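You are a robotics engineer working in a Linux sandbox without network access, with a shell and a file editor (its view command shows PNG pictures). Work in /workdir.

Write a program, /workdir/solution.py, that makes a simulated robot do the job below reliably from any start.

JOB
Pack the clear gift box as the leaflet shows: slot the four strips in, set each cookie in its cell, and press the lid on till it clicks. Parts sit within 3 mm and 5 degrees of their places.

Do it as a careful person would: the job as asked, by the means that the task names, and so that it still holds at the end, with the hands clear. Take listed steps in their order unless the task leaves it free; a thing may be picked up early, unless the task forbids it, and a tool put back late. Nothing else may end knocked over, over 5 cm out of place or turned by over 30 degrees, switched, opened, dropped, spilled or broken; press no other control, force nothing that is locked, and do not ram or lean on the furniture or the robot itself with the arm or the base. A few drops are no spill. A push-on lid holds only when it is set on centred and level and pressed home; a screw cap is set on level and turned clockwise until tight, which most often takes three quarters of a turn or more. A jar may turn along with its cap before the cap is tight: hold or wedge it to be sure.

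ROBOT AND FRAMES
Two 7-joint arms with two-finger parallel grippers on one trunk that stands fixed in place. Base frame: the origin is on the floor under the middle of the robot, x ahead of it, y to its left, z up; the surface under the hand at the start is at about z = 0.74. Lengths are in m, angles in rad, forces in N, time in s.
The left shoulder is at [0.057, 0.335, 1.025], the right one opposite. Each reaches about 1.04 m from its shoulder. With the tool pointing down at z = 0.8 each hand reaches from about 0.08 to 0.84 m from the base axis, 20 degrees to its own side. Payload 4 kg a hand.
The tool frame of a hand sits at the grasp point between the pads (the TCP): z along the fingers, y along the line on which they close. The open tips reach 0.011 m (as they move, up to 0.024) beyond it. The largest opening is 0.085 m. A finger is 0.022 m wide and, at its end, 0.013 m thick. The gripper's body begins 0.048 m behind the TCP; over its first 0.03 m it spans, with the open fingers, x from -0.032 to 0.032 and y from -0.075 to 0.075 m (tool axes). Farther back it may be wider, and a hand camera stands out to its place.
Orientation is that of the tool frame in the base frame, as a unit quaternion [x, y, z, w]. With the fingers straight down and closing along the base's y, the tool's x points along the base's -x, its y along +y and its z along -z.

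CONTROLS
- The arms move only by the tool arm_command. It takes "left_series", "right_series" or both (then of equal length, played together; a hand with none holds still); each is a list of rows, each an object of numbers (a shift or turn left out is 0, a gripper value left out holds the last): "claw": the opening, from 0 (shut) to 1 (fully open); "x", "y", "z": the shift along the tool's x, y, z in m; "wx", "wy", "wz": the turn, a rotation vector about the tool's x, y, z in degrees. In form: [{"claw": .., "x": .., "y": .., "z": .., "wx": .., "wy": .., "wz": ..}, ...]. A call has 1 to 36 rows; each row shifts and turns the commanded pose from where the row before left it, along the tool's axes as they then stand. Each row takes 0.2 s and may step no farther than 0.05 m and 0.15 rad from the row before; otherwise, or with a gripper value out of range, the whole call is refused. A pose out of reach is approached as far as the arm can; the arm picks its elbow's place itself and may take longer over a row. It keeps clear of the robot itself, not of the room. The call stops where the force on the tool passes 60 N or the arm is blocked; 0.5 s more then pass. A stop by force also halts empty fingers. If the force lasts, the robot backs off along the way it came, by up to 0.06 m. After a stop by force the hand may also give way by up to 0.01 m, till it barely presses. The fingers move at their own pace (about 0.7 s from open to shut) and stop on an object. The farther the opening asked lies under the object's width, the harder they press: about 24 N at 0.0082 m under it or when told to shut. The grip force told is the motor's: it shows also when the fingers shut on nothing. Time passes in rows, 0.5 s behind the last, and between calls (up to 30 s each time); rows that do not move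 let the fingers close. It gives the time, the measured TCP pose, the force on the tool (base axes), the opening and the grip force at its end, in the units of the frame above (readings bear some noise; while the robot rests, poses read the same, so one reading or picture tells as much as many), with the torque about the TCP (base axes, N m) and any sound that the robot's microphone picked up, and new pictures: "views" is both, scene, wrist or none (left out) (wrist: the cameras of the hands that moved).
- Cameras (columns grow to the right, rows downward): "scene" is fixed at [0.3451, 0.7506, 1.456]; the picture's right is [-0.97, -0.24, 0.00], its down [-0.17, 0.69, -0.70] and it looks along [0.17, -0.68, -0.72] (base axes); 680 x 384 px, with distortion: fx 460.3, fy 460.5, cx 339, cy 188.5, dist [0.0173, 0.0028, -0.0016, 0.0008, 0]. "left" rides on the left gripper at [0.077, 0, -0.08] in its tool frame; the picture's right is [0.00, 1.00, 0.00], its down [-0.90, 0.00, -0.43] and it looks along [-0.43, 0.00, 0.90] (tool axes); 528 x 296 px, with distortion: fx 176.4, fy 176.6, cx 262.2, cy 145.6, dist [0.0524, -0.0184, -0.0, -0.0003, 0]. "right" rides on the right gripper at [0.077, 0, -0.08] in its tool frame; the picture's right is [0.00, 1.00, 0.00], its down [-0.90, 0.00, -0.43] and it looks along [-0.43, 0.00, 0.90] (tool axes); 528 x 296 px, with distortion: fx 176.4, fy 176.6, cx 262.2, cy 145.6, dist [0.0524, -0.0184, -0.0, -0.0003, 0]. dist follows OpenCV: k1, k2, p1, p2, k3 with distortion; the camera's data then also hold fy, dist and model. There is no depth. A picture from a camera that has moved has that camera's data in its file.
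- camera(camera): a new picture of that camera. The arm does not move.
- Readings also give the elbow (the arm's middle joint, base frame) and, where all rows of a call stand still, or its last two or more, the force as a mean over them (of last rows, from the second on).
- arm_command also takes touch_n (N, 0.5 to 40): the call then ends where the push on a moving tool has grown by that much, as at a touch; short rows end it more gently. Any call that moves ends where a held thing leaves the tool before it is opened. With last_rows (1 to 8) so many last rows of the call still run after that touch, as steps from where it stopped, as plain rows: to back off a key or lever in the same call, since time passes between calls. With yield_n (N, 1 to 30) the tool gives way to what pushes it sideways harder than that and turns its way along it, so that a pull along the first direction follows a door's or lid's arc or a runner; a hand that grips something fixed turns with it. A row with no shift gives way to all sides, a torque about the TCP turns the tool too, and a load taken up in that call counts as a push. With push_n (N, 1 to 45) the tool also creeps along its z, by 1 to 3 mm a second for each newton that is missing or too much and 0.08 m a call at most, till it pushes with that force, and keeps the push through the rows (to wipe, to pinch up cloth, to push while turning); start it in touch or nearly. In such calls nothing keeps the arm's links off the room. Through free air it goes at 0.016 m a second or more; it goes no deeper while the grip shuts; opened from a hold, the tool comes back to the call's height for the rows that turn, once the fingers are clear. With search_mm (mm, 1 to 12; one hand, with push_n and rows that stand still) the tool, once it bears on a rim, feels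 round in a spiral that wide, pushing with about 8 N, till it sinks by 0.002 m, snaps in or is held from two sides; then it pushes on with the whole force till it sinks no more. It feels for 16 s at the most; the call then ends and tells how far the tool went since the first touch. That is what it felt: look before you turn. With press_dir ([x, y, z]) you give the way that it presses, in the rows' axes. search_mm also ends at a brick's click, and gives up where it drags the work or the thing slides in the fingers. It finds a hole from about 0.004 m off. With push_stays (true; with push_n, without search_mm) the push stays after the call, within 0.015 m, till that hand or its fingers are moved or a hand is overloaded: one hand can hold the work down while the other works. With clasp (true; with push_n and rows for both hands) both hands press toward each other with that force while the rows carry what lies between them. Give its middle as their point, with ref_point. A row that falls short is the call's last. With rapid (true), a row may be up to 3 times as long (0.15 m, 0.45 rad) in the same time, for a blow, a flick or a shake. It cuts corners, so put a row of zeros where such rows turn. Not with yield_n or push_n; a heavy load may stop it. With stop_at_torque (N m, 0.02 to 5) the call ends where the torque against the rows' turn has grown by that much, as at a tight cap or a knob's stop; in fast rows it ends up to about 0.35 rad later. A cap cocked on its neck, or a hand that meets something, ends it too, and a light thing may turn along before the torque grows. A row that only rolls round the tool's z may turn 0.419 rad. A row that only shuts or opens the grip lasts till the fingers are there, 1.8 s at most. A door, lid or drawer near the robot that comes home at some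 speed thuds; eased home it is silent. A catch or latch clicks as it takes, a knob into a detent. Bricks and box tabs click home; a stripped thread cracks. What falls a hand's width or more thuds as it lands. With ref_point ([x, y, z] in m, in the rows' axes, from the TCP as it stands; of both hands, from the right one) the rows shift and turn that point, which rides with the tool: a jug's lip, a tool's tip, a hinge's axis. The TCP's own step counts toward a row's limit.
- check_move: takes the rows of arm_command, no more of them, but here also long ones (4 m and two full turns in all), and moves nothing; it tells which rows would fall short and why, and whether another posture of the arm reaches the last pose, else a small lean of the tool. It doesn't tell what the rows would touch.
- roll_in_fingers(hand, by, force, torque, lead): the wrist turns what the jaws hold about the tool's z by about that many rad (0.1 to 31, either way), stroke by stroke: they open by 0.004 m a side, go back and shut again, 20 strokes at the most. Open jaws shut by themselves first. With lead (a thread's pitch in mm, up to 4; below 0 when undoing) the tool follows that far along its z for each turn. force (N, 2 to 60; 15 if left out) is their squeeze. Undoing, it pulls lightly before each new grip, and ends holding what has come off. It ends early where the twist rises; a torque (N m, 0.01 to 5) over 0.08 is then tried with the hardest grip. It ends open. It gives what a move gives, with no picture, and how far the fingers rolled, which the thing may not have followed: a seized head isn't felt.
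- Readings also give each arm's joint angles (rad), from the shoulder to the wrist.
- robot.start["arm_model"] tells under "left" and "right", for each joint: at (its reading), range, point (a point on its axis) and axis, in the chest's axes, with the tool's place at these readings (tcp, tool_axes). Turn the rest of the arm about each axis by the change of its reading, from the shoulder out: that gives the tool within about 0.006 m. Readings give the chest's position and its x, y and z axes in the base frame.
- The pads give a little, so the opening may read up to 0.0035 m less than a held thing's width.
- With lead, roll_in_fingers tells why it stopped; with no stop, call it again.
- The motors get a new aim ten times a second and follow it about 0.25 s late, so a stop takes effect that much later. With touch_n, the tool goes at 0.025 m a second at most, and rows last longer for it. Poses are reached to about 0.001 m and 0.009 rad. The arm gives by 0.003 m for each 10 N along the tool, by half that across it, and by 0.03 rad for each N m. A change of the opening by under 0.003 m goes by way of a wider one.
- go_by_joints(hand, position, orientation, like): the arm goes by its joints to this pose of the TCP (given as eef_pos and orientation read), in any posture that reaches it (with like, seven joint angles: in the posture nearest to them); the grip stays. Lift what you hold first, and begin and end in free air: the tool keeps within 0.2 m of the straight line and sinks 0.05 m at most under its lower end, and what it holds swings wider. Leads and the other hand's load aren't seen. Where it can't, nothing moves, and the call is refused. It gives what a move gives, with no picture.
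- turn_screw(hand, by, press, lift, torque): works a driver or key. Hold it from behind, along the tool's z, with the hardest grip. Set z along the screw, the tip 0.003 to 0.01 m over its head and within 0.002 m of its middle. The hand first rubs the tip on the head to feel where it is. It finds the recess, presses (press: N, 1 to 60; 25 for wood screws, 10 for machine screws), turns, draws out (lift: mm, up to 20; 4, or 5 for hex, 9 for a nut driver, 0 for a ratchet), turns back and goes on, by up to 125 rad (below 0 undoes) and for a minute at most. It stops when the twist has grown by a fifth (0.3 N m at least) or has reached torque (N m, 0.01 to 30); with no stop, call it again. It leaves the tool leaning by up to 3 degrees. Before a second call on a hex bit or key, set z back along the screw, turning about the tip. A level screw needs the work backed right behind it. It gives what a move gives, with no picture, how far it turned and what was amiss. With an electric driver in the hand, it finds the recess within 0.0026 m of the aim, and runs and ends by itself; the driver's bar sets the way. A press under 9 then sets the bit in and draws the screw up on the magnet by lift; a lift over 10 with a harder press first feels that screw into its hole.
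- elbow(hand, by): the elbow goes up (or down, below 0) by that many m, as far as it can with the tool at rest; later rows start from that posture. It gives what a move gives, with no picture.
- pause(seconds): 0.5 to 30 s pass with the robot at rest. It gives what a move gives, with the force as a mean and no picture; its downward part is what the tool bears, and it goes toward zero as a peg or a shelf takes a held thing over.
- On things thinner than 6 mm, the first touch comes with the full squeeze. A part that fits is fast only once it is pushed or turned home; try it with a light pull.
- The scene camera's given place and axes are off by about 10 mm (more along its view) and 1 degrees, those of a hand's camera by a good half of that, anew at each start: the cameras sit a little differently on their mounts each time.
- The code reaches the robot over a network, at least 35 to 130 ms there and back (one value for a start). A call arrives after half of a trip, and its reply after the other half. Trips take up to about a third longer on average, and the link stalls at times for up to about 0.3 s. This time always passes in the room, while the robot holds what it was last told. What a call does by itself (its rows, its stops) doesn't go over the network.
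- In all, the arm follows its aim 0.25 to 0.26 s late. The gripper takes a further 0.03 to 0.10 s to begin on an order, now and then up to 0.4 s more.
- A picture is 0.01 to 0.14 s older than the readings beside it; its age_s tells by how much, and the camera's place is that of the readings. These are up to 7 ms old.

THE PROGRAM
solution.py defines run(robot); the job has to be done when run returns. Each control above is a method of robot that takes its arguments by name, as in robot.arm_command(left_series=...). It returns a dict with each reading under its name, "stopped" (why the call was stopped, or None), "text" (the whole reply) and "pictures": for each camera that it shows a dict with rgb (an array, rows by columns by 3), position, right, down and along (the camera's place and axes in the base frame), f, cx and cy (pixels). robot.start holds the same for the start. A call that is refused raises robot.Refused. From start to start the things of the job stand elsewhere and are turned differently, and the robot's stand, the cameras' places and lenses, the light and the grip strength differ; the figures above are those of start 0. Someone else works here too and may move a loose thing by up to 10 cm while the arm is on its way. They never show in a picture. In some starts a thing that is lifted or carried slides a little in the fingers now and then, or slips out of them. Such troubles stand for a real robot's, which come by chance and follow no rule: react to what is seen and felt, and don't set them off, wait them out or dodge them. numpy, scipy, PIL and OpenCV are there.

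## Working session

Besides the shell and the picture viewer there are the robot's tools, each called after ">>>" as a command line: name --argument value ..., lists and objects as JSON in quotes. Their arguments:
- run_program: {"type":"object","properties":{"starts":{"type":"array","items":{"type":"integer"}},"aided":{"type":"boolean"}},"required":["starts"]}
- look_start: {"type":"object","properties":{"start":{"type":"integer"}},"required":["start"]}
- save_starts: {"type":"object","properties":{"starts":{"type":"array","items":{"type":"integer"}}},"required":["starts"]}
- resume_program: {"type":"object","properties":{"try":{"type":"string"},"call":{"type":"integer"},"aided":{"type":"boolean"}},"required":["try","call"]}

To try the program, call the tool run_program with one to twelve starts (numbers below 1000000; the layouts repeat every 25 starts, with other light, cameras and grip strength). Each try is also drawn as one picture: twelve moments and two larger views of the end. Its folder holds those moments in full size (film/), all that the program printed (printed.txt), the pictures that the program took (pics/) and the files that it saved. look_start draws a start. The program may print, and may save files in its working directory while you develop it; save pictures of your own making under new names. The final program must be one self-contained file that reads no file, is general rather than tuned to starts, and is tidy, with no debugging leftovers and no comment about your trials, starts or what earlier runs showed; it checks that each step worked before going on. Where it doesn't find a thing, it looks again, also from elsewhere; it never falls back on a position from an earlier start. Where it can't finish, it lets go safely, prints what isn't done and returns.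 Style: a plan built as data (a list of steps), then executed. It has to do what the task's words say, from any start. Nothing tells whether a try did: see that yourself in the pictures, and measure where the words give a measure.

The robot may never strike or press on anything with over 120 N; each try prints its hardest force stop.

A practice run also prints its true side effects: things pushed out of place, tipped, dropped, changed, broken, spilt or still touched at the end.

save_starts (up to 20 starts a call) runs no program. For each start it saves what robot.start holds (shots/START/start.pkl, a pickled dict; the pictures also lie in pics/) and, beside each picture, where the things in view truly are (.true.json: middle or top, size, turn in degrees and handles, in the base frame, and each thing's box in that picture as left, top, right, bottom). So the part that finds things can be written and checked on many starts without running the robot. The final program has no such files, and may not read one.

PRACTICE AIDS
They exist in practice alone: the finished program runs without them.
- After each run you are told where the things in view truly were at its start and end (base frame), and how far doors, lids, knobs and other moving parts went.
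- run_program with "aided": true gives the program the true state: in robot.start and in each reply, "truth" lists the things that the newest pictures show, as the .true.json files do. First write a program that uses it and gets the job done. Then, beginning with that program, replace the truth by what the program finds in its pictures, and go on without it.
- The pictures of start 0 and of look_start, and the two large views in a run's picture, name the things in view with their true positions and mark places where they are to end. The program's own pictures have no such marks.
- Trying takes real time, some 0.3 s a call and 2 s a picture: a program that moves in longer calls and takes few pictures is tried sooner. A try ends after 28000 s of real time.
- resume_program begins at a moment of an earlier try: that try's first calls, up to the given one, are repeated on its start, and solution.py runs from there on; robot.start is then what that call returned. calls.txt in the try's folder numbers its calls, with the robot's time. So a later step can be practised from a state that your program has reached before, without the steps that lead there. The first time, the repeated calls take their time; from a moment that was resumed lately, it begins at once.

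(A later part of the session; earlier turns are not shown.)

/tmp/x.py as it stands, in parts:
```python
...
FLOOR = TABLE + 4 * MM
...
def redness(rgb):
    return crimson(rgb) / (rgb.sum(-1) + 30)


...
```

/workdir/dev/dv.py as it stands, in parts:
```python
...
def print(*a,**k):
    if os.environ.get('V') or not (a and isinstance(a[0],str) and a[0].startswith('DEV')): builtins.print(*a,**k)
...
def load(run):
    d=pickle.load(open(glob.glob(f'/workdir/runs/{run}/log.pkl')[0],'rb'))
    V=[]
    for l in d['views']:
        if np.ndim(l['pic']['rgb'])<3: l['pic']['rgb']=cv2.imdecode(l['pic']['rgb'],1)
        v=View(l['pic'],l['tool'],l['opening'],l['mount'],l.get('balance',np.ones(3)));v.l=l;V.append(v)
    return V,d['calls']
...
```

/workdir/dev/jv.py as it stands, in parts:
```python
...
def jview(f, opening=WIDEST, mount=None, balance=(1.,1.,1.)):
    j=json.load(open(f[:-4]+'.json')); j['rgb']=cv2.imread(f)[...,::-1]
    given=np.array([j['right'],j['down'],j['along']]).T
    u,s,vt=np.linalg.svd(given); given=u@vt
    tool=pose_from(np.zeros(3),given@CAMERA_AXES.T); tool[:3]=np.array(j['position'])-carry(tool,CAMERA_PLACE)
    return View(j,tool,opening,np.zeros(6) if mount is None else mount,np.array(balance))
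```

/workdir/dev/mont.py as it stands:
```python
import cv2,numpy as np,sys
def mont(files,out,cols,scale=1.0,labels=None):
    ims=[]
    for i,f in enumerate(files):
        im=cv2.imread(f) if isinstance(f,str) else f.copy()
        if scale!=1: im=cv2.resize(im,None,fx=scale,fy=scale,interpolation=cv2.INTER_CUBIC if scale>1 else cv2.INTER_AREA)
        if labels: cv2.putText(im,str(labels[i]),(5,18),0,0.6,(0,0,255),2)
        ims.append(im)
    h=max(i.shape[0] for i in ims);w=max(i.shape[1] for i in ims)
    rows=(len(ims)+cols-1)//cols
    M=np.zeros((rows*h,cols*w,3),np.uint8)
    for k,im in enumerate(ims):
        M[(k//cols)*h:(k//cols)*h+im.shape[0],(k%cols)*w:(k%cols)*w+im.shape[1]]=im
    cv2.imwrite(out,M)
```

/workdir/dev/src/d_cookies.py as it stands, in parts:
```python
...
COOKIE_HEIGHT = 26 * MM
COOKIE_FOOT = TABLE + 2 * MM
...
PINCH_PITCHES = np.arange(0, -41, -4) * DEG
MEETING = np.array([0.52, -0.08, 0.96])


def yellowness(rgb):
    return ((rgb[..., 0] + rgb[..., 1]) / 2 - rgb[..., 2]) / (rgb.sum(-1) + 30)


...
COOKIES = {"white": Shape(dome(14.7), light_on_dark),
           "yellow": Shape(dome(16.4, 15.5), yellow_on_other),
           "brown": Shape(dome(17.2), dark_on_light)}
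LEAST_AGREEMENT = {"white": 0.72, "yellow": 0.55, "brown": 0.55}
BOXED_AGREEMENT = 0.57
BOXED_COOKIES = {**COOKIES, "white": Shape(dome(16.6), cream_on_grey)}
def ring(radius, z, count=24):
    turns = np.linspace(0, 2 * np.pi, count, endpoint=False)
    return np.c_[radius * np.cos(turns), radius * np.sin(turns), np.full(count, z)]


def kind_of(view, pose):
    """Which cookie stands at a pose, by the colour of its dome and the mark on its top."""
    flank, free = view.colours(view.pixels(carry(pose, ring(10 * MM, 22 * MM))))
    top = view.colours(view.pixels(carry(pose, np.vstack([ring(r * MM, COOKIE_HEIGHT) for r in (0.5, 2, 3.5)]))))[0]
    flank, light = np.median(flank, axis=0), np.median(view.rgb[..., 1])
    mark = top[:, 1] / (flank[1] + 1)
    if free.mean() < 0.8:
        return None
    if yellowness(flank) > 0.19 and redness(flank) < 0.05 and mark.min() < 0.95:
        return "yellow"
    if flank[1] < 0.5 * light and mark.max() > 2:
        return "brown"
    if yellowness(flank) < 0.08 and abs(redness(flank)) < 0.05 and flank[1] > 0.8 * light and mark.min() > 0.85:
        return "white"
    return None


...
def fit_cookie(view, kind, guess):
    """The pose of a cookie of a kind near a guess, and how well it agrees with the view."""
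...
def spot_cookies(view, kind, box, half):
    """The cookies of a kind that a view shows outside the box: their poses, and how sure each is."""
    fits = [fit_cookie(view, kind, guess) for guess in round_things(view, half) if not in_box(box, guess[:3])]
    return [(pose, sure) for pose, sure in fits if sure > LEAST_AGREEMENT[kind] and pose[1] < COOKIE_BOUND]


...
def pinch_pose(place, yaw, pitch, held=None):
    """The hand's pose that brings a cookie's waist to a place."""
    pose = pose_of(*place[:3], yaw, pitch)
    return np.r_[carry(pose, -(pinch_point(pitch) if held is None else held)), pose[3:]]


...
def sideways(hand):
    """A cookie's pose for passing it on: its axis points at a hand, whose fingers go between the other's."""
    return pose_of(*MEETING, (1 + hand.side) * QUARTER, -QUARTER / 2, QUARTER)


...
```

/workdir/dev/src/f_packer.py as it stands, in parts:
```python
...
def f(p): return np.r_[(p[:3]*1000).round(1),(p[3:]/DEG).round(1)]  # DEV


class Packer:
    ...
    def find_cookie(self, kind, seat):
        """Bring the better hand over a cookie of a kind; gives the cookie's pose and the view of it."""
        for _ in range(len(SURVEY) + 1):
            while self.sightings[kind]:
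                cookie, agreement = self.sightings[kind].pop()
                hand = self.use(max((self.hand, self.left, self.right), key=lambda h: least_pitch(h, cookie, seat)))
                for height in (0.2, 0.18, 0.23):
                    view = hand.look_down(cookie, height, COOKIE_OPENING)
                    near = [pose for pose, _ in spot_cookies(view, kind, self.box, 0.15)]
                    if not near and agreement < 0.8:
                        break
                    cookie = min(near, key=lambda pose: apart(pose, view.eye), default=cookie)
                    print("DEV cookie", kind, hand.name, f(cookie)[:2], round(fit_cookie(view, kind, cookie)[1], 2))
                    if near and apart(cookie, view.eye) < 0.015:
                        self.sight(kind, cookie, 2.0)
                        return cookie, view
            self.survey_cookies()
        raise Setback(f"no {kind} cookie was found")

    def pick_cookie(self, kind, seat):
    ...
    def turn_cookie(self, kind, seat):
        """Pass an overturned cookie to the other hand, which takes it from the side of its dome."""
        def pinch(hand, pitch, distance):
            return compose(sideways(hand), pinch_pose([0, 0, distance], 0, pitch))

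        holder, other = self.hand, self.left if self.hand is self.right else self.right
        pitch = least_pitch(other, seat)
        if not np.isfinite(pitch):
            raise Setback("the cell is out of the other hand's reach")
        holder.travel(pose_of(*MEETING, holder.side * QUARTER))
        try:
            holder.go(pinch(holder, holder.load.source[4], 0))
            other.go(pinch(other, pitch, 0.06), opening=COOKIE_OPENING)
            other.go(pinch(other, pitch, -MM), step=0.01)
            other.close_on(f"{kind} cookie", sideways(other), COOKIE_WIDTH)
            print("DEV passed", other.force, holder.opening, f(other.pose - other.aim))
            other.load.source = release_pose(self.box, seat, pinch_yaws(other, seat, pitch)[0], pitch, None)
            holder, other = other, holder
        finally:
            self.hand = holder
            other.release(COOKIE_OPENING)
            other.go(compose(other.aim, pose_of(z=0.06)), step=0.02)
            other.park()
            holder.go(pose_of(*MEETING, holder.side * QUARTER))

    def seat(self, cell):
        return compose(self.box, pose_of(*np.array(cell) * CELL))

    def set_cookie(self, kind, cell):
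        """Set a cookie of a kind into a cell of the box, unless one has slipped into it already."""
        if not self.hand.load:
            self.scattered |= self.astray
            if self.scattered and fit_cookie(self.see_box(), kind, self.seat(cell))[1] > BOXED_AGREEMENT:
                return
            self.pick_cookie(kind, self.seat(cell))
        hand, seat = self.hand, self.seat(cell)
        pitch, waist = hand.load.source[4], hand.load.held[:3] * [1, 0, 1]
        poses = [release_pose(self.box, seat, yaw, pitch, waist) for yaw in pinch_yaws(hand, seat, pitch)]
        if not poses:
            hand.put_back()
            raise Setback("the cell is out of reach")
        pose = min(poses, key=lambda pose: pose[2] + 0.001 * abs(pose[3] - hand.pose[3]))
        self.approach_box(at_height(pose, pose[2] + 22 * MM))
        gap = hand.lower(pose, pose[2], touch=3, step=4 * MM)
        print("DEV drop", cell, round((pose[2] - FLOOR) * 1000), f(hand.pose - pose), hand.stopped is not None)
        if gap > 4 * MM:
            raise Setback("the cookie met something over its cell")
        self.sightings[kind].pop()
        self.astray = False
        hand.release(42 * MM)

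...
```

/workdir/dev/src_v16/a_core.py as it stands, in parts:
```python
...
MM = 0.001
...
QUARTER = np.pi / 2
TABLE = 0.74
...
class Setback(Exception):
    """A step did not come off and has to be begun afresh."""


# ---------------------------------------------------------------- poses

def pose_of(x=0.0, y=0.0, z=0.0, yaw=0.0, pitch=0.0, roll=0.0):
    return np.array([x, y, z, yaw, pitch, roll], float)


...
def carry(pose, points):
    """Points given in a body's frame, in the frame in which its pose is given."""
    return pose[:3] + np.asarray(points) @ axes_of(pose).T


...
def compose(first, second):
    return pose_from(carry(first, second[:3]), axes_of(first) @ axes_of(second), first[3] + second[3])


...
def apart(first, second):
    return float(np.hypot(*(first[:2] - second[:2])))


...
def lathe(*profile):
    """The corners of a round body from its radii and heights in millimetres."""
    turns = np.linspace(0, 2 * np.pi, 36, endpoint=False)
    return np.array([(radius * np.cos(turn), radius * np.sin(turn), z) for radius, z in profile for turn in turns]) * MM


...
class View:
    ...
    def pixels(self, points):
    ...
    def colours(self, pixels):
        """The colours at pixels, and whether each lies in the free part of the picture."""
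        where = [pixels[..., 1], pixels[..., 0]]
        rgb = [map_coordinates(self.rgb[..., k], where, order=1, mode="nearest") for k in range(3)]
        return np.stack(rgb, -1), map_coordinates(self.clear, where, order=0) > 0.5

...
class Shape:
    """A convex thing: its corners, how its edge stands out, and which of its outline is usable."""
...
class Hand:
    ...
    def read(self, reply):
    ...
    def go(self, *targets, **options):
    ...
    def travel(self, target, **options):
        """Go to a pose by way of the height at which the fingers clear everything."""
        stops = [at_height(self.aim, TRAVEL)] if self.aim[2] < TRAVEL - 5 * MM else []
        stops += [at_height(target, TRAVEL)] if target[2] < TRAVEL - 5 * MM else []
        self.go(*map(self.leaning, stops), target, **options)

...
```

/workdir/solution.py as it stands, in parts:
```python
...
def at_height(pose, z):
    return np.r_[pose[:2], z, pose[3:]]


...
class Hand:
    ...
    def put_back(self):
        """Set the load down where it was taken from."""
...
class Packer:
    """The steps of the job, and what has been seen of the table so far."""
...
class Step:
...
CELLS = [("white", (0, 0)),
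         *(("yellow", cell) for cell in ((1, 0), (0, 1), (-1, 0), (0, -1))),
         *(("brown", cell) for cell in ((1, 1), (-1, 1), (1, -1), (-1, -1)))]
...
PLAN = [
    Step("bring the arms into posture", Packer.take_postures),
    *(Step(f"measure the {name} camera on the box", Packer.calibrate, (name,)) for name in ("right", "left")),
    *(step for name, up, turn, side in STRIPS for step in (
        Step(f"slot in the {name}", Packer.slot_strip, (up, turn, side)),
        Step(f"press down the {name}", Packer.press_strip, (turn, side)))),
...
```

View /workdir/dev/m1.png

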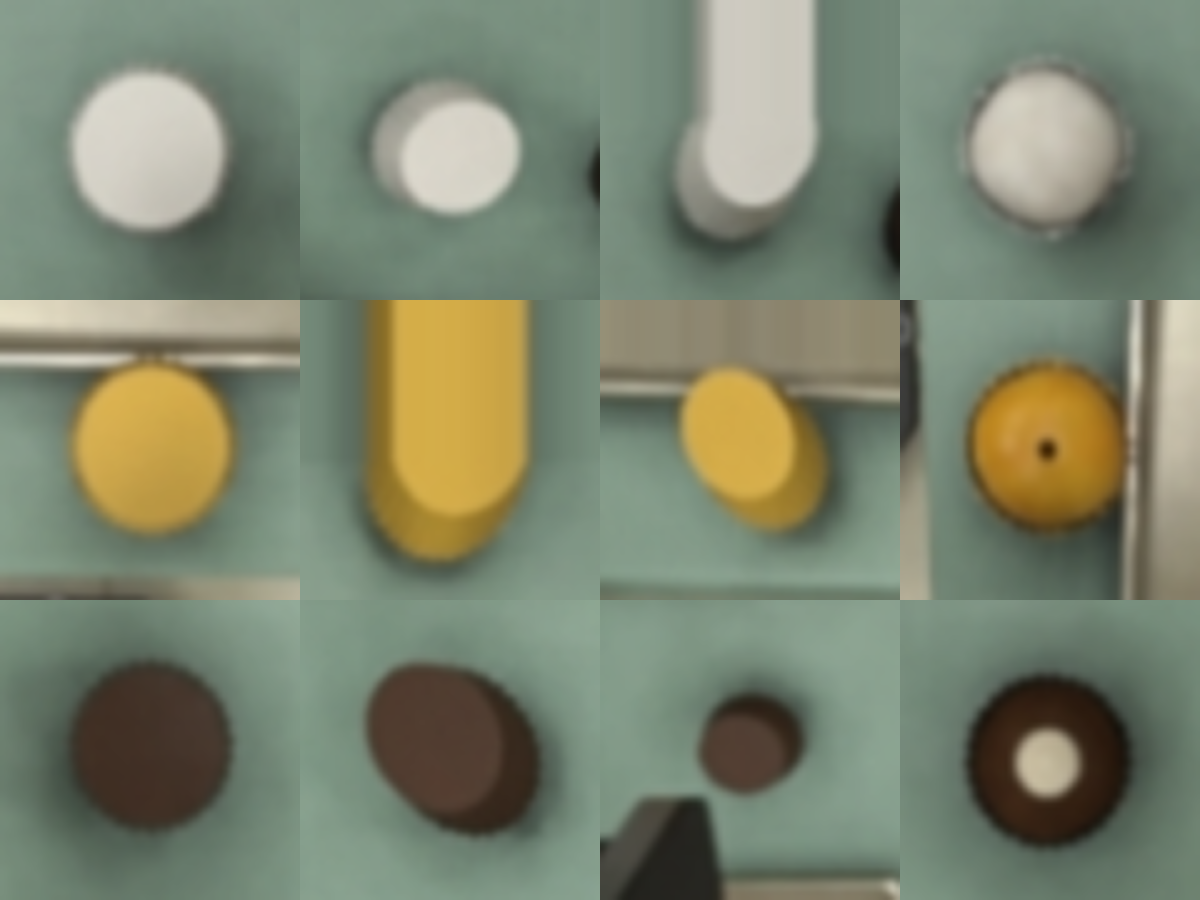

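```bash
cd /workdir/dev; cat > even.py <<'E'
from dv import *
from multiprocessing import Pool
def even(v,p):
    g=v.colours(v.pixels(carry(p,np.vstack([ring(r*MM,COOKIE_HEIGHT) for r in (0.5,2,3.5,8,12)]))))[0][:,1]
    return g.min()/g.max()
def one(run):
    V,C=load(run); out=[]
    for v in V:
        w=v.l['where']
        if not ({'find_cookie','survey_cookies','pick_cookie','centre_cookies','overturn'}&set(w)): continue
        if 'centre_cookies' in w and v.l['n']%3: continue
        for t in v.l['truth'] or []:
            if 'cookie' in t['name'] and 'tray' not in t['name']:
                k=t['name'].split()[0]; c=pose_of(*t['centre'][:2],COOKIE_FOOT)
                d=apart(c,v.eye)
                if d>(0.2 if k=='white' else 0.05): continue
                p,a=fit_cookie(v,k,c)
                if t['tilt']>90 or a>0.5: out.append((run,v.l['n'],k,t['tilt']>90,round(d,2),round(float(even(v,p)),2),round(a,2),'centre_cookies' in w))
    return out
if __name__=='__main__':
    runs=[g.split('/')[-2] for p in ('066','064','062','058','057','05[0-3]') for g in sorted(glob.glob(f'../runs/{p}_*/log.pkl'))]
    with Pool(2) as P: R=sum(P.map(one,runs[:36]),[])
    for k in ('white','yellow','brown'):
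        up=sorted((r for r in R if r[2]==k and not r[3]),key=lambda r:-r[5]); builtins.print(k,len(up),[r[4:] for r in up[:8]])
        builtins.print('   overturned',[r[4:7] for r in R if r[2]==k and r[3]])
E
time OMP_NUM_THREADS=1 timeout 280 python even.py
```

```text
white 266 [(0.01, 0.86, np.float64(1.0), False), (0.0, 0.76, np.float64(1.0), False), (0.07, 0.74, np.float64(0.96), False), (0.0, 0.74, np.float64(0.98), False), (0.0, 0.73, np.float64(0.97), True), (0.0, 0.73, np.float64(1.0), False), (0.01, 0.73, np.float64(1.0), False), (0.01, 0.72, np.float64(0.95), True)]
   overturned [(0.01, 0.88, np.float64(1.0)), (0.11, 0.58, np.float64(1.0)), (0.15, 0.62, np.float64(0.0)), (0.16, 1.0, 0.0), (0.1, 0.61, 0.0), (0.05, 0.54, np.float64(0.78)), (0.1, 0.53, np.float64(0.87)), (0.0, 0.93, np.float64(1.0)), (0.11, 0.59, np.float64(1.0)), (0.16, 0.59, np.float64(0.0)), (0.17, 0.65, np.float64(0.0))]
yellow 254 [(0.05, 0.61, np.float64(1.0), True), (0.04, 0.61, np.float64(1.0), False), (0.05, 0.58, np.float64(1.0), True), (0.01, 0.56, np.float64(1.0), False), (0.05, 0.53, np.float64(1.0), True), (0.05, 0.53, np.float64(0.88), False), (0.03, 0.53, np.float64(1.0), False), (0.03, 0.5, np.float64(1.0), False)]
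   overturned [(0.0, 0.84, np.float64(0.0))]
brown 195 [(0.02, 0.21, np.float64(1.0), False), (0.0, 0.2, np.float64(1.0), False), (0.05, 0.19, np.float64(1.0), False), (0.0, 0.19, np.float64(1.0), False), (0.0, 0.18, np.float64(1.0), False), (0.01, 0.17, np.float64(1.0), False), (0.04, 0.17, np.float64(1.0), False), (0.01, 0.16, np.float64(1.0), False)]
   overturned [(0.0, 0.8, np.float64(0.0))]
real	0m41.474s
user	1m2.319s
sys	0m9.505s
```

```bash
cd /workdir/dev; python - <<'E'
s=open('even.py').read()
s=s.replace('''    g=v.colours(v.pixels(carry(p,np.vstack([ring(r*MM,COOKIE_HEIGHT) for r in (0.5,2,3.5,8,12)]))))[0][:,1]
    return g.min()/g.max()''','''    g=v.colours(v.pixels(carry(p,np.array([ring(r*MM,COOKIE_HEIGHT) for r in (2,6,10,13)]))))[0][...,2]
    return g[3].mean()/g[:2].mean()''')
s=s.replace("if d>(0.2 if k=='white' else 0.05): continue","if d>0.04 or (k!='white' and t['tilt']<90): continue")
s=s.replace("and v.l['n']%3","and v.l['n']%4").replace("'05[0-3]')","'0[2-5]?')").replace("runs[:36]","sorted(set(runs))[::-1][:150]")
s=s.replace("[r[4:] for r in up[:8]]","[(r[0],r[1],r[5],r[7]) for r in up[:10]]")
s=s.replace("    V,C=load(run); out=[]","    try: V,C=load(run); out=[]\n    except Exception: return []")
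open('even2.py','w').write(s)
E
time OMP_NUM_THREADS=1 timeout 280 python even2.py
```

```text
white 593 [('046_start513', 127, 0.96, False), ('054_start513', 152, 0.95, True), ('046_start513', 129, 0.9, False), ('054_start513', 140, 0.89, False), ('054_start513', 164, 0.86, True), ('039_start2024', 128, 0.86, False), ('058_start301', 122, 0.85, False), ('054_start513', 138, 0.85, False), ('036_start2004', 120, 0.85, False), ('034_start1005', 122, 0.85, False)]
   overturned [(0.0, 0.98, np.float64(1.0)), (0.01, 0.97, np.float64(1.0))]
yellow 0 []
   overturned [(0.0, 1.06, np.float64(0.0))]
brown 0 []
   overturned [(0.0, 1.03, np.float64(0.0))]
real	1m45.544s
user	2m30.933s
sys	0m39.597s
```

```bash
cd /workdir/dev; python - <<'E'
def sub(p,*pairs):
    s=open(p).read()
    for a,b in pairs:
        assert s.count(a)==1,(p,a,s.count(a)); s=s.replace(a,b)
    open(p,'w').write(s)
sub('src/a_core.py',('''    """A step did not come off and has to be begun afresh."""
''','''    """A step did not come off and has to be begun afresh."""


class Missing(Setback):
    """A thing did not show from any of the lookouts."""
'''))
sub('src/d_cookies.py',
('MEETING = np.array([0.52, -0.08, 0.96])\n','OVERTURNED = "overturned "\nMEETING = np.array([0.48, -0.04, 1.2])\n'),
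('''LEAST_AGREEMENT = {"white": 0.72, "yellow": 0.55, "brown": 0.55}
''','''COOKIES.update({OVERTURNED + kind: Shape(lathe((17, 13), (15.4, 26)), cookie.contrast)
                for kind, cookie in COOKIES.items()})
LEAST_AGREEMENT = {**dict.fromkeys(COOKIES, 0.55), "white": 0.72}
'''),
('''def kind_of(view, pose):
    """Which cookie stands at a pose, by the colour of its dome and the mark on its top."""
''','''def looks_flat(view, pose):
    """Whether a light cookie's top is evenly lit from its middle to its edge, as only its underside is."""
    rings = np.array([ring(r * MM, COOKIE_HEIGHT) for r in (0.5, 2, 6, 10, 13)])
    shades = view.colours(view.pixels(carry(pose, rings)))[0][..., 1].mean(1)
    return 0.93 * shades.max() < shades.min() and shades.max() < 235


def kind_of(view, pose):
    """Which cookie stands at a pose, and which way up, by its colour and the mark on its top."""
'''),
('''    if yellowness(flank) > 0.19 and redness(flank) < 0.05 and mark.min() < 0.95:
        return "yellow"
    if flank[1] < 0.5 * light and mark.max() > 2:
        return "brown"
''','''    way_up = OVERTURNED if looks_flat(view, pose) else ""
    if yellowness(flank) > 0.19 and redness(flank) < 0.05 and (way_up or mark.min() < 0.95):
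        return way_up + "yellow"
    if flank[1] < 0.5 * light and not 1.3 < mark.max() < 2:
        return "brown" if mark.max() > 2 else OVERTURNED + "brown"
'''),
('''        return "white"
''','''        return way_up + "white"
'''))
sub('src/f_packer.py',
('raise Setback(f"no {kind} cookie was found")','raise Missing(f"no {kind} cookie was found")'),
('''        holder.travel(pose_of(*MEETING, holder.side * QUARTER))
''','''        holder.travel(hanging(holder))
'''),
('''            holder.go(pose_of(*MEETING, holder.side * QUARTER))
''','''            holder.go(hanging(holder))
'''),
('''            return compose(sideways(hand), pinch_pose([0, 0, distance], 0, pitch))

''','''            return compose(sideways(hand), pinch_pose([0, 0, distance], 0, pitch))

        def hanging(hand):
            return pose_of(*MEETING[:2], TABLE + 0.28, hand.side * QUARTER)

'''),
('''            holder, other = other, holder
''','''            self.sightings[kind].append(self.sightings[OVERTURNED + kind].pop())
            holder, other = other, holder
'''),
('''            self.pick_cookie(kind, self.seat(cell))
''','''            try:
                self.pick_cookie(kind, self.seat(cell))
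            except Missing:
                self.pick_cookie(OVERTURNED + kind, self.seat(cell))
        if self.hand.load.name.startswith(OVERTURNED):
            self.turn_cookie(kind, self.seat(cell))
'''))
E
grep -n "sightings" src/*.py | grep DEV; python mkfinal.py /tmp/x.py
cat > ovt.py <<'E'
from dv import *
from jv import jview
V,C=load('066_start315')
for v in V:
    if 'overturn' in v.l['where']:
        builtins.print(v.l['n'],f(v.eye)[:3],{k:[(tuple(f(p)[:2].astype(int).tolist()),round(float(a),2)) for p,a in spot_cookies(v,k,pose_of(.498,.065,FLOOR),0.27)] for k in COOKIES if k.startswith('over')})
R='/workdir/runs/065_start571/pics/'
for n in ('344_right','384_right','406_right','386_right','374_left','377_left','391_right','393_right','395_right','397_right','399_right','401_right','404_right','380_right','382_right'):
    v=jview(R+n+'.png')
    builtins.print(n,{k:[(tuple(f(p)[:2].astype(int).tolist()),round(float(a),2)) for p,a in spot_cookies(v,k,pose_of(.527,.027,FLOOR),0.27)] for k in COOKIES if k.startswith('over')})
E
python ovt.py
```

```text
src/f_packer.py:330:        print("DEV sightings", spot, {k[0]: [f(c)[:2].round().astype(int).tolist() for c, a in v] for k, v in self.sightings.items()})
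undefined set()
never read {None, '_', '__init__'}
unused in top_edge {'eye'}
unused in top_and_ends {'eye'}
unused in lid_edge {'eye'}
1572 lines; over 120: 0 max 120
61 [ 384.5  -17.9 1044.5] {'overturned white': [], 'overturned yellow': [], 'overturned brown': []}
63 [ 385.1 -216.2 1045.5] {'overturned white': [], 'overturned yellow': [], 'overturned brown': []}
65 [ 546.7 -237.1  945.9] {'overturned white': [], 'overturned yellow': [], 'overturned brown': []}
67 [ 506.1 -167.2  893.2] {'overturned white': [], 'overturned yellow': [], 'overturned brown': []}
86 [ 547.7 -237.4  945.6] {'overturned white': [((542, -240), 1.0)], 'overturned yellow': [], 'overturned brown': []}
88 [ 446.7 -188.   985.6] {'overturned white': [((541, -239), 0.86)], 'overturned yellow': [], 'overturned brown': []}
90 [ 446.9 -356.7 1045.4] {'overturned white': [], 'overturned yellow': [], 'overturned brown': []}
92 [ 382.4 -108.1  944.4] {'overturned white': [((540, -238), 0.9)], 'overturned yellow': [], 'overturned brown': []}
94 [ 457.2 -103.4  892.6] {'overturned white': [], 'overturned yellow': [], 'overturned brown': []}
112 [ 376.8 -111.8  945.3] {'overturned white': [], 'overturned yellow': [((377, -109), 1.0)], 'overturned brown': []}
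114 [276.9 -61.9 985.7] {'overturned white': [], 'overturned yellow': [], 'overturned brown': []}
116 [ 275.7 -232.  1046.1] {'overturned white': [], 'overturned yellow': [((376, -110), 1.0)], 'overturned brown': []}
118 [ 439.5 -234.4  946.3] {'overturned white': [], 'overturned yellow': [((378, -111), 0.89), ((378, -111), 0.91)], 'overturned brown': []}
120 [ 506.2 -274.7  893.5] {'overturned white': [((542, -241), 0.93)], 'overturned yellow': [], 'overturned brown': []}
139 [ 439.3 -233.1  948.6] {'overturned white': [((541, -240), 0.88)], 'overturned yellow': [], 'overturned brown': [((442, -233), 1.0)]}
141 [ 338.7 -182.2  986.8] {'overturned white': [((541, -240), 0.88)], 'overturned yellow': [((376, -110), 1.0)], 'overturned brown': [((441, -232), 1.0)]}
143 [ 338.5 -352.6 1047.4] {'overturned white': [((541, -242), 0.91)], 'overturned yellow': [], 'overturned brown': []}
344_right {'overturned white': [], 'overturned yellow': [], 'overturned brown': [((751, -51), 1.0)]}
384_right {'overturned white': [], 'overturned yellow': [], 'overturned brown': [((750, -49), 1.0)]}
406_right {'overturned white': [], 'overturned yellow': [], 'overturned brown': [((751, -51), 1.0)]}
386_right {'overturned white': [], 'overturned yellow': [], 'overturned brown': []}
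374_left {'overturned white': [], 'overturned yellow': [], 'overturned brown': []}
377_left {'overturned white': [], 'overturned yellow': [], 'overturned brown': []}
391_right {'overturned white': [], 'overturned yellow': [], 'overturned brown': [((753, -51), 1.0)]}
393_right {'overturned white': [], 'overturned yellow': [], 'overturned brown': []}
395_right {'overturned white': [], 'overturned yellow': [], 'overturned brown': []}
397_right {'overturned white': [], 'overturned yellow': [], 'overturned brown': []}
399_right {'overturned white': [], 'overturned yellow': [], 'overturned brown': []}
401_right {'overturned white': [], 'overturned yellow': [], 'overturned brown': []}
404_right {'overturned white': [], 'overturned yellow': [], 'overturned brown': []}
380_right {'overturned white': [], 'overturned yellow': [], 'overturned brown': []}
382_right {'overturned white': [], 'overturned yellow': [], 'overturned brown': []}
```

```bash
cd /workdir/dev; diff -r src_v16 src | grep -c '^[<>]'; cat > regr.py <<'E'
from dv import *
from multiprocessing import Pool
old={}; exec(compile(open('final_v16.py').read(),'old','exec'),old)
def one(run):
    try: V,C=load(run)
    except Exception: return []
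    out=[]
    for v in V:
        w=v.l['where']
        if not ({'find_cookie','survey_cookies','pick_cookie','centre_cookies'}&set(w)): continue
        for t in v.l['truth'] or []:
            if 'cookie' in t['name'] and 'tray' not in t['name'] and t['tilt']<20:
                c=pose_of(*t['centre'][:2],COOKIE_FOOT)
                if apart(c,v.eye)<0.25: out.append((run,v.l['n'],round(apart(c,v.eye),2),old['kind_of'](v,c),kind_of(v,c)))
    return out
if __name__=='__main__':
    runs=[g.split('/')[-2] for p in ('064','062','058','054','046','039') for g in sorted(glob.glob(f'../runs/{p}_*/log.pkl'))]
    with Pool(2) as P: R=sum(P.map(one,runs[:30]),[])
    bad=[r for r in R if r[3] and r[3]!=r[4]]
    builtins.print(len(R),'lost',len(bad),bad[:20])
    new=[r for r in R if not r[3] and r[4]]; builtins.print('new',len(new),new[:10])
E
OMP_NUM_THREADS=1 timeout 200 python regr.py
cat > flip2.py <<'E'


# ---- experiment: overturn one cookie of each kind, hide the upright ones, then pack the overturned ones
def overturn(self, kind):
    self.pick_cookie(kind, self.seat((0, 0)))
    self.sightings[OVERTURNED + kind].append(self.sightings[kind].pop())
    place = self.sightings[OVERTURNED + kind][-1][0]
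    self.turn_cookie(kind, place)
    hand = self.hand
    src = hand.load.source
    hand.load.source = pinch_pose(at_height(place, TABLE + 13 * MM), src[3], src[4])
    hand.put_back()
    self.astray = False
    print("FLIPPED", kind, f(place)[:2])
def hide(self):
    find = Packer.find_cookie
    def finding(self, kind, seat):
        if kind in ("yellow", "brown"):
            raise Missing("hidden")
        return find(self, kind, seat)
    Packer.find_cookie = finding
_CELLS = [CELLS[0], CELLS[1], CELLS[5]]
PLAN[3:] = [*(Step("overturn " + k, overturn, (k,)) for k, _ in _CELLS), Step("hide", hide),
            *(s for k, c in _CELLS for s in (Step("set " + k, Packer.set_cookie, (k, c)), Step("centre " + k, Packer.centre_cookies, (1.7 * MM, (k, c)))))]
ATTEMPTS = 2
E
cat src/*.py flip2.py wrap.py > ../solution.py
```

```text
73
5626 lost 3 [('064_start312', 123, 0.25, 'yellow', 'overturned yellow'), ('064_start312', 127, 0.25, 'yellow', 'overturned yellow'), ('064_start313', 182, 0.22, 'yellow', 'overturned yellow')]
new 3 [('064_start312', 123, 0.23, None, 'overturned brown'), ('064_start312', 127, 0.23, None, 'overturned brown'), ('064_start312', 266, 0.21, None, 'overturned brown')]
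```

```bash
cd /workdir; ls; ls dev; ls runs | tail -5; cat dev/flip2.py; cat dev/wrap.py; cat dev/mkfinal.py
```

```text
dev
pics
runs
shots
solution.py
start0
a0.txt
a1.txt
ba1.py
ba2.py
ba3.py
ba4.py
base.py
c1.py
c2.py
c3.py
c4.py
c5.py
c6.py
c7.py
cal.py
ck.py
drop.py
drop2.py
drop3.py
drop4.py
dv.py
e1.py
e2.py
e3.py
e4.py
e5.py
e6.py
e7.py
ed.py
end44.py
end45.py
ev.py
ev2.py
even.py
even2.py
exp1.py
exp2.py
exp3.py
exp4.py
exp5.py
exp6.py
exp7.py
explore1.py
explore2.py
explore3.py
explore4.py
explore5.py
explore6.py
expo.py
final_v12.py
final_v13.py
final_v14.py
final_v15.py
final_v16.py
flip1.py
flip2.py
geo1.py
incell.pkl
jv.py
kin.py
l542.py
l542b.py
l554.py
l554b.py
l559.py
l559b.py
l571.py
lastpics.py
ld.py
lh.pkl
lh0.py
lh1.py
lh2.py
lh3.py
liddrop.py
liddrop2.py
liddrop3.py
liddrop4.py
ly.py
ly0.png
ly1.png
ly2.png
ly2.py
ly3.png
m1.png
m2.png
m3.png
m4.png
mkfinal.py
mkld.py
mont.py
o1.png
o2.png
ovt.py
p522.py
q.py
q2.py
r0.pkl
r1.pkl
reach.py
regr.py
s1.py
s2.py
s3.py
s4.py
s5.py
s6.py
s7.py
sm.sh
src
src_v10
src_v11
src_v12
src_v13
src_v14
src_v15
src_v16
src_v3
src_v4
src_v5
src_v6
src_v7
src_v8
src_v9
summ.py
sv1.py
t1.py
t10.py
t11.py
t12.py
t13.py
t14.py
t15.py
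t16.py
t17.py
t18.py
t19.py
t2.py
t20.py
t3.py
t4.py
t5.py
t6.py
t7.py
t8.py
t9.py
through.py
through2.py
trk.py
truth.py
vis.py
w2.py
w278.py
w3.py
w4.py
w5.py
wb.pkl
wb.py
wb2.py
wd.py
whites.py
wrap.py
x006.npy
y006_0.npy
y006_1.npy
065_start569
065_start570
065_start571
066_start315
066_start318


# ---- experiment: overturn one cookie of each kind, hide the upright ones, then pack the overturned ones
def overturn(self, kind):
    self.pick_cookie(kind, self.seat((0, 0)))
    self.sightings[OVERTURNED + kind].append(self.sightings[kind].pop())
    place = self.sightings[OVERTURNED + kind][-1][0]
    self.turn_cookie(kind, place)
    hand = self.hand
    src = hand.load.source
    hand.load.source = pinch_pose(at_height(place, TABLE + 13 * MM), src[3], src[4])
    hand.put_back()
    self.astray = False
    print("FLIPPED", kind, f(place)[:2])
def hide(self):
    find = Packer.find_cookie
    def finding(self, kind, seat):
        if kind in ("yellow", "brown"):
            raise Missing("hidden")
        return find(self, kind, seat)
    Packer.find_cookie = finding
_CELLS = [CELLS[0], CELLS[1], CELLS[5]]
PLAN[3:] = [*(Step("overturn " + k, overturn, (k,)) for k, _ in _CELLS), Step("hide", hide),
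            *(s for k, c in _CELLS for s in (Step("set " + k, Packer.set_cookie, (k, c)), Step("centre " + k, Packer.centre_cookies, (1.7 * MM, (k, c)))))]
ATTEMPTS = 2


# ---- development wrapper: logs every call and view
import pickle as _pickle, traceback as _traceback, builtins as _b
np.set_printoptions(precision=4, suppress=True, linewidth=200)
_run = run
_VIEWS, _CALLS, _LINES = [], [], []
def print(*a):
    line = " ".join(map(str, a))
    _LINES.append(f"{len(_CALLS):3d} " + line.replace("DEV ", ""))
    if not line.startswith("DEV") and "dropped" not in line:
        _b.print(len(_CALLS), line[-60:])
_look = Hand.look
def _logged_look(self):
    view = _look(self)
    rep = _CALLS[-1][2]
    _VIEWS.append(dict(n=len(_CALLS), hand=self.name, tool=view.tool.copy(), opening=view.opening, mount=view.mount.copy(), balance=self.balance.copy(),
                       pic=rep["pictures"][self.name], truth=rep.get("truth"),
                       where=[f.name for f in _traceback.extract_stack()[-6:-1]]))
    return view
Hand.look = _logged_look
class _Robot:
    def __init__(self, robot):
        self._robot, self.start, self.Refused = robot, robot.start, robot.Refused
    def __getattr__(self, name):
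        def call(**kw):
            rep = getattr(self._robot, name)(**kw)
            _CALLS.append((name, kw, rep))
            if rep.get("heard"): print("DEV HEARD", rep["heard"])
            return rep
        return call
def run(robot):
    try:
        _run(_Robot(robot))
    finally:
        open("dev.txt", "w").write("\n".join(_LINES) + "\n")
        for v in _VIEWS: v["pic"] = dict(v["pic"], rgb=cv2.imencode(".png", np.uint8(v["pic"]["rgb"]))[1])
        _pickle.dump(dict(views=_VIEWS, calls=[(n, k, {a: b for a, b in r.items() if a != "pictures"}) for n, k, r in _CALLS]), open("log.pkl", "wb"))
import glob, re, ast, sys, builtins
text = "".join(open(n).read() for n in sorted(glob.glob("src/*.py")))
lines = [l for l in text.split("\n") if 'print("DEV' not in l and "# DEV" not in l]
text = re.sub(r"\n{4,}", "\n\n\n", "\n".join(lines)).rstrip() + "\n"
text = re.sub(r"(\w+), agreement = (fit\(.*\))  # ONLYPOSE", r"\1 = \2[0]", text)
out = sys.argv[1] if len(sys.argv) > 1 else "../solution.py"
open(out, "w").write(text)
tree = ast.parse(text)
loads = {n.id for n in ast.walk(tree) if isinstance(n, ast.Name) and isinstance(n.ctx, ast.Load)} | {n.attr for n in ast.walk(tree) if isinstance(n, ast.Attribute) and isinstance(n.ctx, ast.Load)}
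stores = {n.id for n in ast.walk(tree) if isinstance(n, ast.Name) and isinstance(n.ctx, ast.Store)} | {n.arg for n in ast.walk(tree) if isinstance(n, ast.arg)} | {n.name for n in ast.walk(tree) if isinstance(n, (ast.FunctionDef, ast.ClassDef, ast.ExceptHandler))} | {(a.asname or a.name) for n in ast.walk(tree) if isinstance(n, (ast.Import, ast.ImportFrom)) for a in n.names}
print("undefined", {n.id for n in ast.walk(tree) if isinstance(n, ast.Name) and isinstance(n.ctx, ast.Load)} - stores - set(dir(builtins)))
print("never read", (stores | {n.attr for n in ast.walk(tree) if isinstance(n, ast.Attribute) and isinstance(n.ctx, ast.Store)}) - loads)
for fn in ast.walk(tree):
    if isinstance(fn, ast.FunctionDef):
        st = {n.id for n in ast.walk(fn) if isinstance(n, ast.Name) and isinstance(n.ctx, ast.Store)} | {a.arg for a in fn.args.args}
        ld = {n.id for n in ast.walk(fn) if isinstance(n, ast.Name) and isinstance(n.ctx, ast.Load)}
        if st - ld - {"_", "self"}: print("unused in", fn.name, st - ld - {"_", "self"})
print(len(text.split("\n")), "lines; over 120:", sum(len(l) > 120 for l in text.split("\n")), "max", max(map(len, text.split("\n"))))
```

>>> run_program --starts '[318,321,315]' --aided true

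```text
start 318: the program ran to its end; ended at 724 s after 254 calls; force stops 0; side effects: none; picture: runs/067_start318/film.png
truly, at the start (base frame, m): clear gift box middle [0.375, 0.081, 0.758], turned -94.0 degrees; red divider strip middle [0.522, 0.186, 0.76], turned -66.0 degrees; red divider strip middle [0.552, 0.2, 0.76], turned -66.0 degrees; red divider strip middle [0.583, 0.213, 0.76], turned -66.0 degrees; red divider strip middle [0.613, 0.227, 0.76], turned -66.0 degrees; white sugar cookie middle [0.525, -0.229, 0.753], turned 33.0 degrees; yellow pineapple cookie middle [0.352, -0.217, 0.753], turned 161.0 degrees; yellow pineapple cookie middle [0.416, -0.055, 0.757], turned -57.0 degrees; yellow pineapple cookie middle [0.329, -0.136, 0.757], turned 45.0 degrees; yellow pineapple cookie middle [0.535, 0.026, 0.753], turned 70.0 degrees; brown cocoa cookie middle [0.403, -0.142, 0.757], turned -54.0 degrees; brown cocoa cookie middle [0.343, -0.064, 0.757], turned -62.0 degrees; brown cocoa cookie middle [0.613, -0.257, 0.753], turned -106.0 degrees; brown cocoa cookie middle [0.521, -0.131, 0.757], turned 61.0 degrees; clear square lid middle [0.353, 0.31, 0.76], turned -169.0 degrees; blue grooved ring middle [0.433, -0.331, 0.765], turned -90.0 degrees
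truly, at the end (base frame, m): clear gift box middle [0.375, 0.081, 0.758], turned -94.0 degrees; red divider strip middle [0.552, 0.2, 0.76], turned -66.0 degrees; red divider strip middle [0.583, 0.213, 0.76], turned -66.0 degrees; red divider strip middle [0.613, 0.227, 0.76], turned -66.0 degrees; white sugar cookie middle [0.376, 0.082, 0.757], turned -49.0 degrees; yellow pineapple cookie middle [0.429, 0.076, 0.757], turned 82.0 degrees; yellow pineapple cookie middle [0.416, -0.055, 0.757], turned -57.0 degrees; yellow pineapple cookie middle [0.329, -0.136, 0.757], turned 45.0 degrees; brown cocoa cookie middle [0.402, -0.141, 0.757], turned 54.0 degrees; brown cocoa cookie middle [0.343, -0.064, 0.757], turned -62.0 degrees; brown cocoa cookie middle [0.613, -0.257, 0.753], turned -106.0 degrees; clear square lid middle [0.353, 0.31, 0.76], turned -169.0 degrees; green dotted ring middle [0.347, -0.503, 0.765], turned -90.0 degrees; yellow fluted disc middle [0.347, -0.417, 0.761], turned -90.0 degrees; cocoa dough round middle [0.338, 0.564, 0.758], turned -90.0 degrees; cocoa dough round middle [0.413, 0.564, 0.758], turned -90.0 degrees
66 FLIPPED white [ 525.6 -228.6]
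86 FLIPPED yellow [ 352.7 -217.4]
110 FLIPPED brown [ 402.9 -142.2]
236 set brown: the left arm fell short
244 set brown: the right arm fell short
246 take the hands away: the right arm fell short
254 Not done: set brown; centre brown

start 321: the program ran to its end; ended at 730 s after 247 calls; force stops 0; side effects: none; picture: runs/067_start321/film.png
truly, at the start (base frame, m): clear gift box middle [0.528, 0.027, 0.758], turned -86.0 degrees; red divider strip middle [0.659, 0.177, 0.76], turned -88.0 degrees; red divider strip middle [0.692, 0.178, 0.76], turned -88.0 degrees; red divider strip middle [0.725, 0.18, 0.76], turned -88.0 degrees; red divider strip middle [0.758, 0.181, 0.76], turned -88.0 degrees; white sugar cookie middle [0.725, -0.295, 0.753], turned -119.0 degrees; yellow pineapple cookie middle [0.678, -0.114, 0.757], turned -113.0 degrees; yellow pineapple cookie middle [0.403, -0.103, 0.753], turned 26.0 degrees; yellow pineapple cookie middle [0.674, 0.021, 0.753], turned 138.0 degrees; yellow pineapple cookie middle [0.534, -0.185, 0.757], turned -96.0 degrees; brown cocoa cookie middle [0.558, -0.273, 0.753], turned -65.0 degrees; brown cocoa cookie middle [0.727, -0.195, 0.757], turned 105.0 degrees; brown cocoa cookie middle [0.79, 0.004, 0.753], turned 109.0 degrees; brown cocoa cookie middle [0.812, -0.217, 0.753], turned -93.0 degrees; clear square lid middle [0.522, 0.239, 0.76], turned 73.0 degrees; wooden strip rack middle [0.709, 0.179, 0.749], turned -88.0 degrees
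truly, at the end (base frame, m): clear gift box middle [0.528, 0.027, 0.758], turned -86.0 degrees; red divider strip middle [0.659, 0.177, 0.76], turned -88.0 degrees; red divider strip middle [0.692, 0.178, 0.76], turned -88.0 degrees; red divider strip middle [0.725, 0.18, 0.76], turned -88.0 degrees; red divider strip middle [0.758, 0.181, 0.76], turned -88.0 degrees; white sugar cookie middle [0.528, 0.027, 0.757], turned 165.0 degrees; yellow pineapple cookie middle [0.678, -0.114, 0.757], turned -113.0 degrees; yellow pineapple cookie middle [0.581, 0.031, 0.757], turned -133.0 degrees; yellow pineapple cookie middle [0.674, 0.021, 0.753], turned 138.0 degrees; yellow pineapple cookie middle [0.534, -0.185, 0.757], turned -96.0 degrees; brown cocoa cookie middle [0.558, -0.273, 0.753], turned -65.0 degrees; brown cocoa cookie middle [0.638, -0.186, 0.757], turned -105.0 degrees; brown cocoa cookie middle [0.79, 0.004, 0.753], turned 109.0 degrees; brown cocoa cookie middle [0.812, -0.217, 0.753], turned -93.0 degrees; clear square lid middle [0.522, 0.239, 0.76], turned 73.0 degrees; yellow fluted disc middle [0.497, -0.467, 0.761], turned -90.0 degrees
68 FLIPPED white [ 725.3 -294.5]
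88 FLIPPED yellow [ 402.9 -102.8]
112 FLIPPED brown [ 726.8 -194.9]
233 set brown: the brown cookie is not between the fingers
242 set brown: the brown cookie is not between the fingers
247 Not done: set brown; centre brown

start 315: the program ran to its end; ended at 537 s after 197 calls; force stops 0; side effects: none; picture: runs/067_start315/film.png
truly, at the start (base frame, m): clear gift box middle [0.466, 0.102, 0.758], turned -102.0 degrees; red divider strip middle [0.627, 0.154, 0.76], turned -96.0 degrees; red divider strip middle [0.659, 0.15, 0.76], turned -96.0 degrees; red divider strip middle [0.692, 0.147, 0.76], turned -96.0 degrees; red divider strip middle [0.725, 0.144, 0.76], turned -96.0 degrees; white sugar cookie middle [0.542, -0.24, 0.753], turned 144.0 degrees; yellow pineapple cookie middle [0.377, -0.109, 0.753], turned 114.0 degrees; yellow pineapple cookie middle [0.534, -0.132, 0.757], turned -76.0 degrees; yellow pineapple cookie middle [0.471, -0.106, 0.757], turned 40.0 degrees; yellow pineapple cookie middle [0.787, -0.221, 0.753], turned 96.0 degrees; brown cocoa cookie middle [0.44, -0.232, 0.753], turned -53.0 degrees; brown cocoa cookie middle [0.79, -0.086, 0.753], turned 113.0 degrees; brown cocoa cookie middle [0.605, -0.25, 0.753], turned 94.0 degrees; brown cocoa cookie middle [0.664, 0.025, 0.753], turned 145.0 degrees; clear square lid middle [0.5, 0.369, 0.76], turned 145.0 degrees; blue grooved ring middle [0.533, -0.331, 0.765], turned -90.0 degrees
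truly, at the end (base frame, m): clear gift box middle [0.466, 0.102, 0.758], turned -102.0 degrees; red divider strip middle [0.627, 0.154, 0.76], turned -96.0 degrees; red divider strip middle [0.659, 0.15, 0.76], turned -96.0 degrees; red divider strip middle [0.692, 0.147, 0.76], turned -96.0 degrees; red divider strip middle [0.725, 0.144, 0.76], turned -96.0 degrees; yellow pineapple cookie middle [0.376, -0.11, 0.753], turned -24.0 degrees; yellow pineapple cookie middle [0.471, -0.106, 0.757], turned 40.0 degrees; yellow pineapple cookie middle [0.787, -0.221, 0.753], turned 96.0 degrees; brown cocoa cookie middle [0.44, -0.232, 0.753], turned 120.0 degrees; brown cocoa cookie middle [0.79, -0.086, 0.753], turned 113.0 degrees; brown cocoa cookie middle [0.664, 0.025, 0.753], turned 145.0 degrees; clear square lid middle [0.5, 0.369, 0.76], turned 145.0 degrees; green dotted ring middle [0.447, -0.503, 0.765], turned -90.0 degrees; yellow fluted disc middle [0.447, -0.417, 0.761], turned -90.0 degrees; cocoa dough round middle [0.438, 0.564, 0.758], turned -90.0 degrees; yellow fluted disc middle [0.447, -0.331, 0.761], turned -90.0 degrees
66 FLIPPED white [ 541.6 -239.8]
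86 FLIPPED yellow [ 376.7 -109.2]
106 FLIPPED brown [ 439.7 -232.5]
187 centre white: no upright white cookie shows in its cell
196 centre white: no upright white cookie shows in its cell
197 re white; set yellow; centre yellow; set brown; centre brown
```

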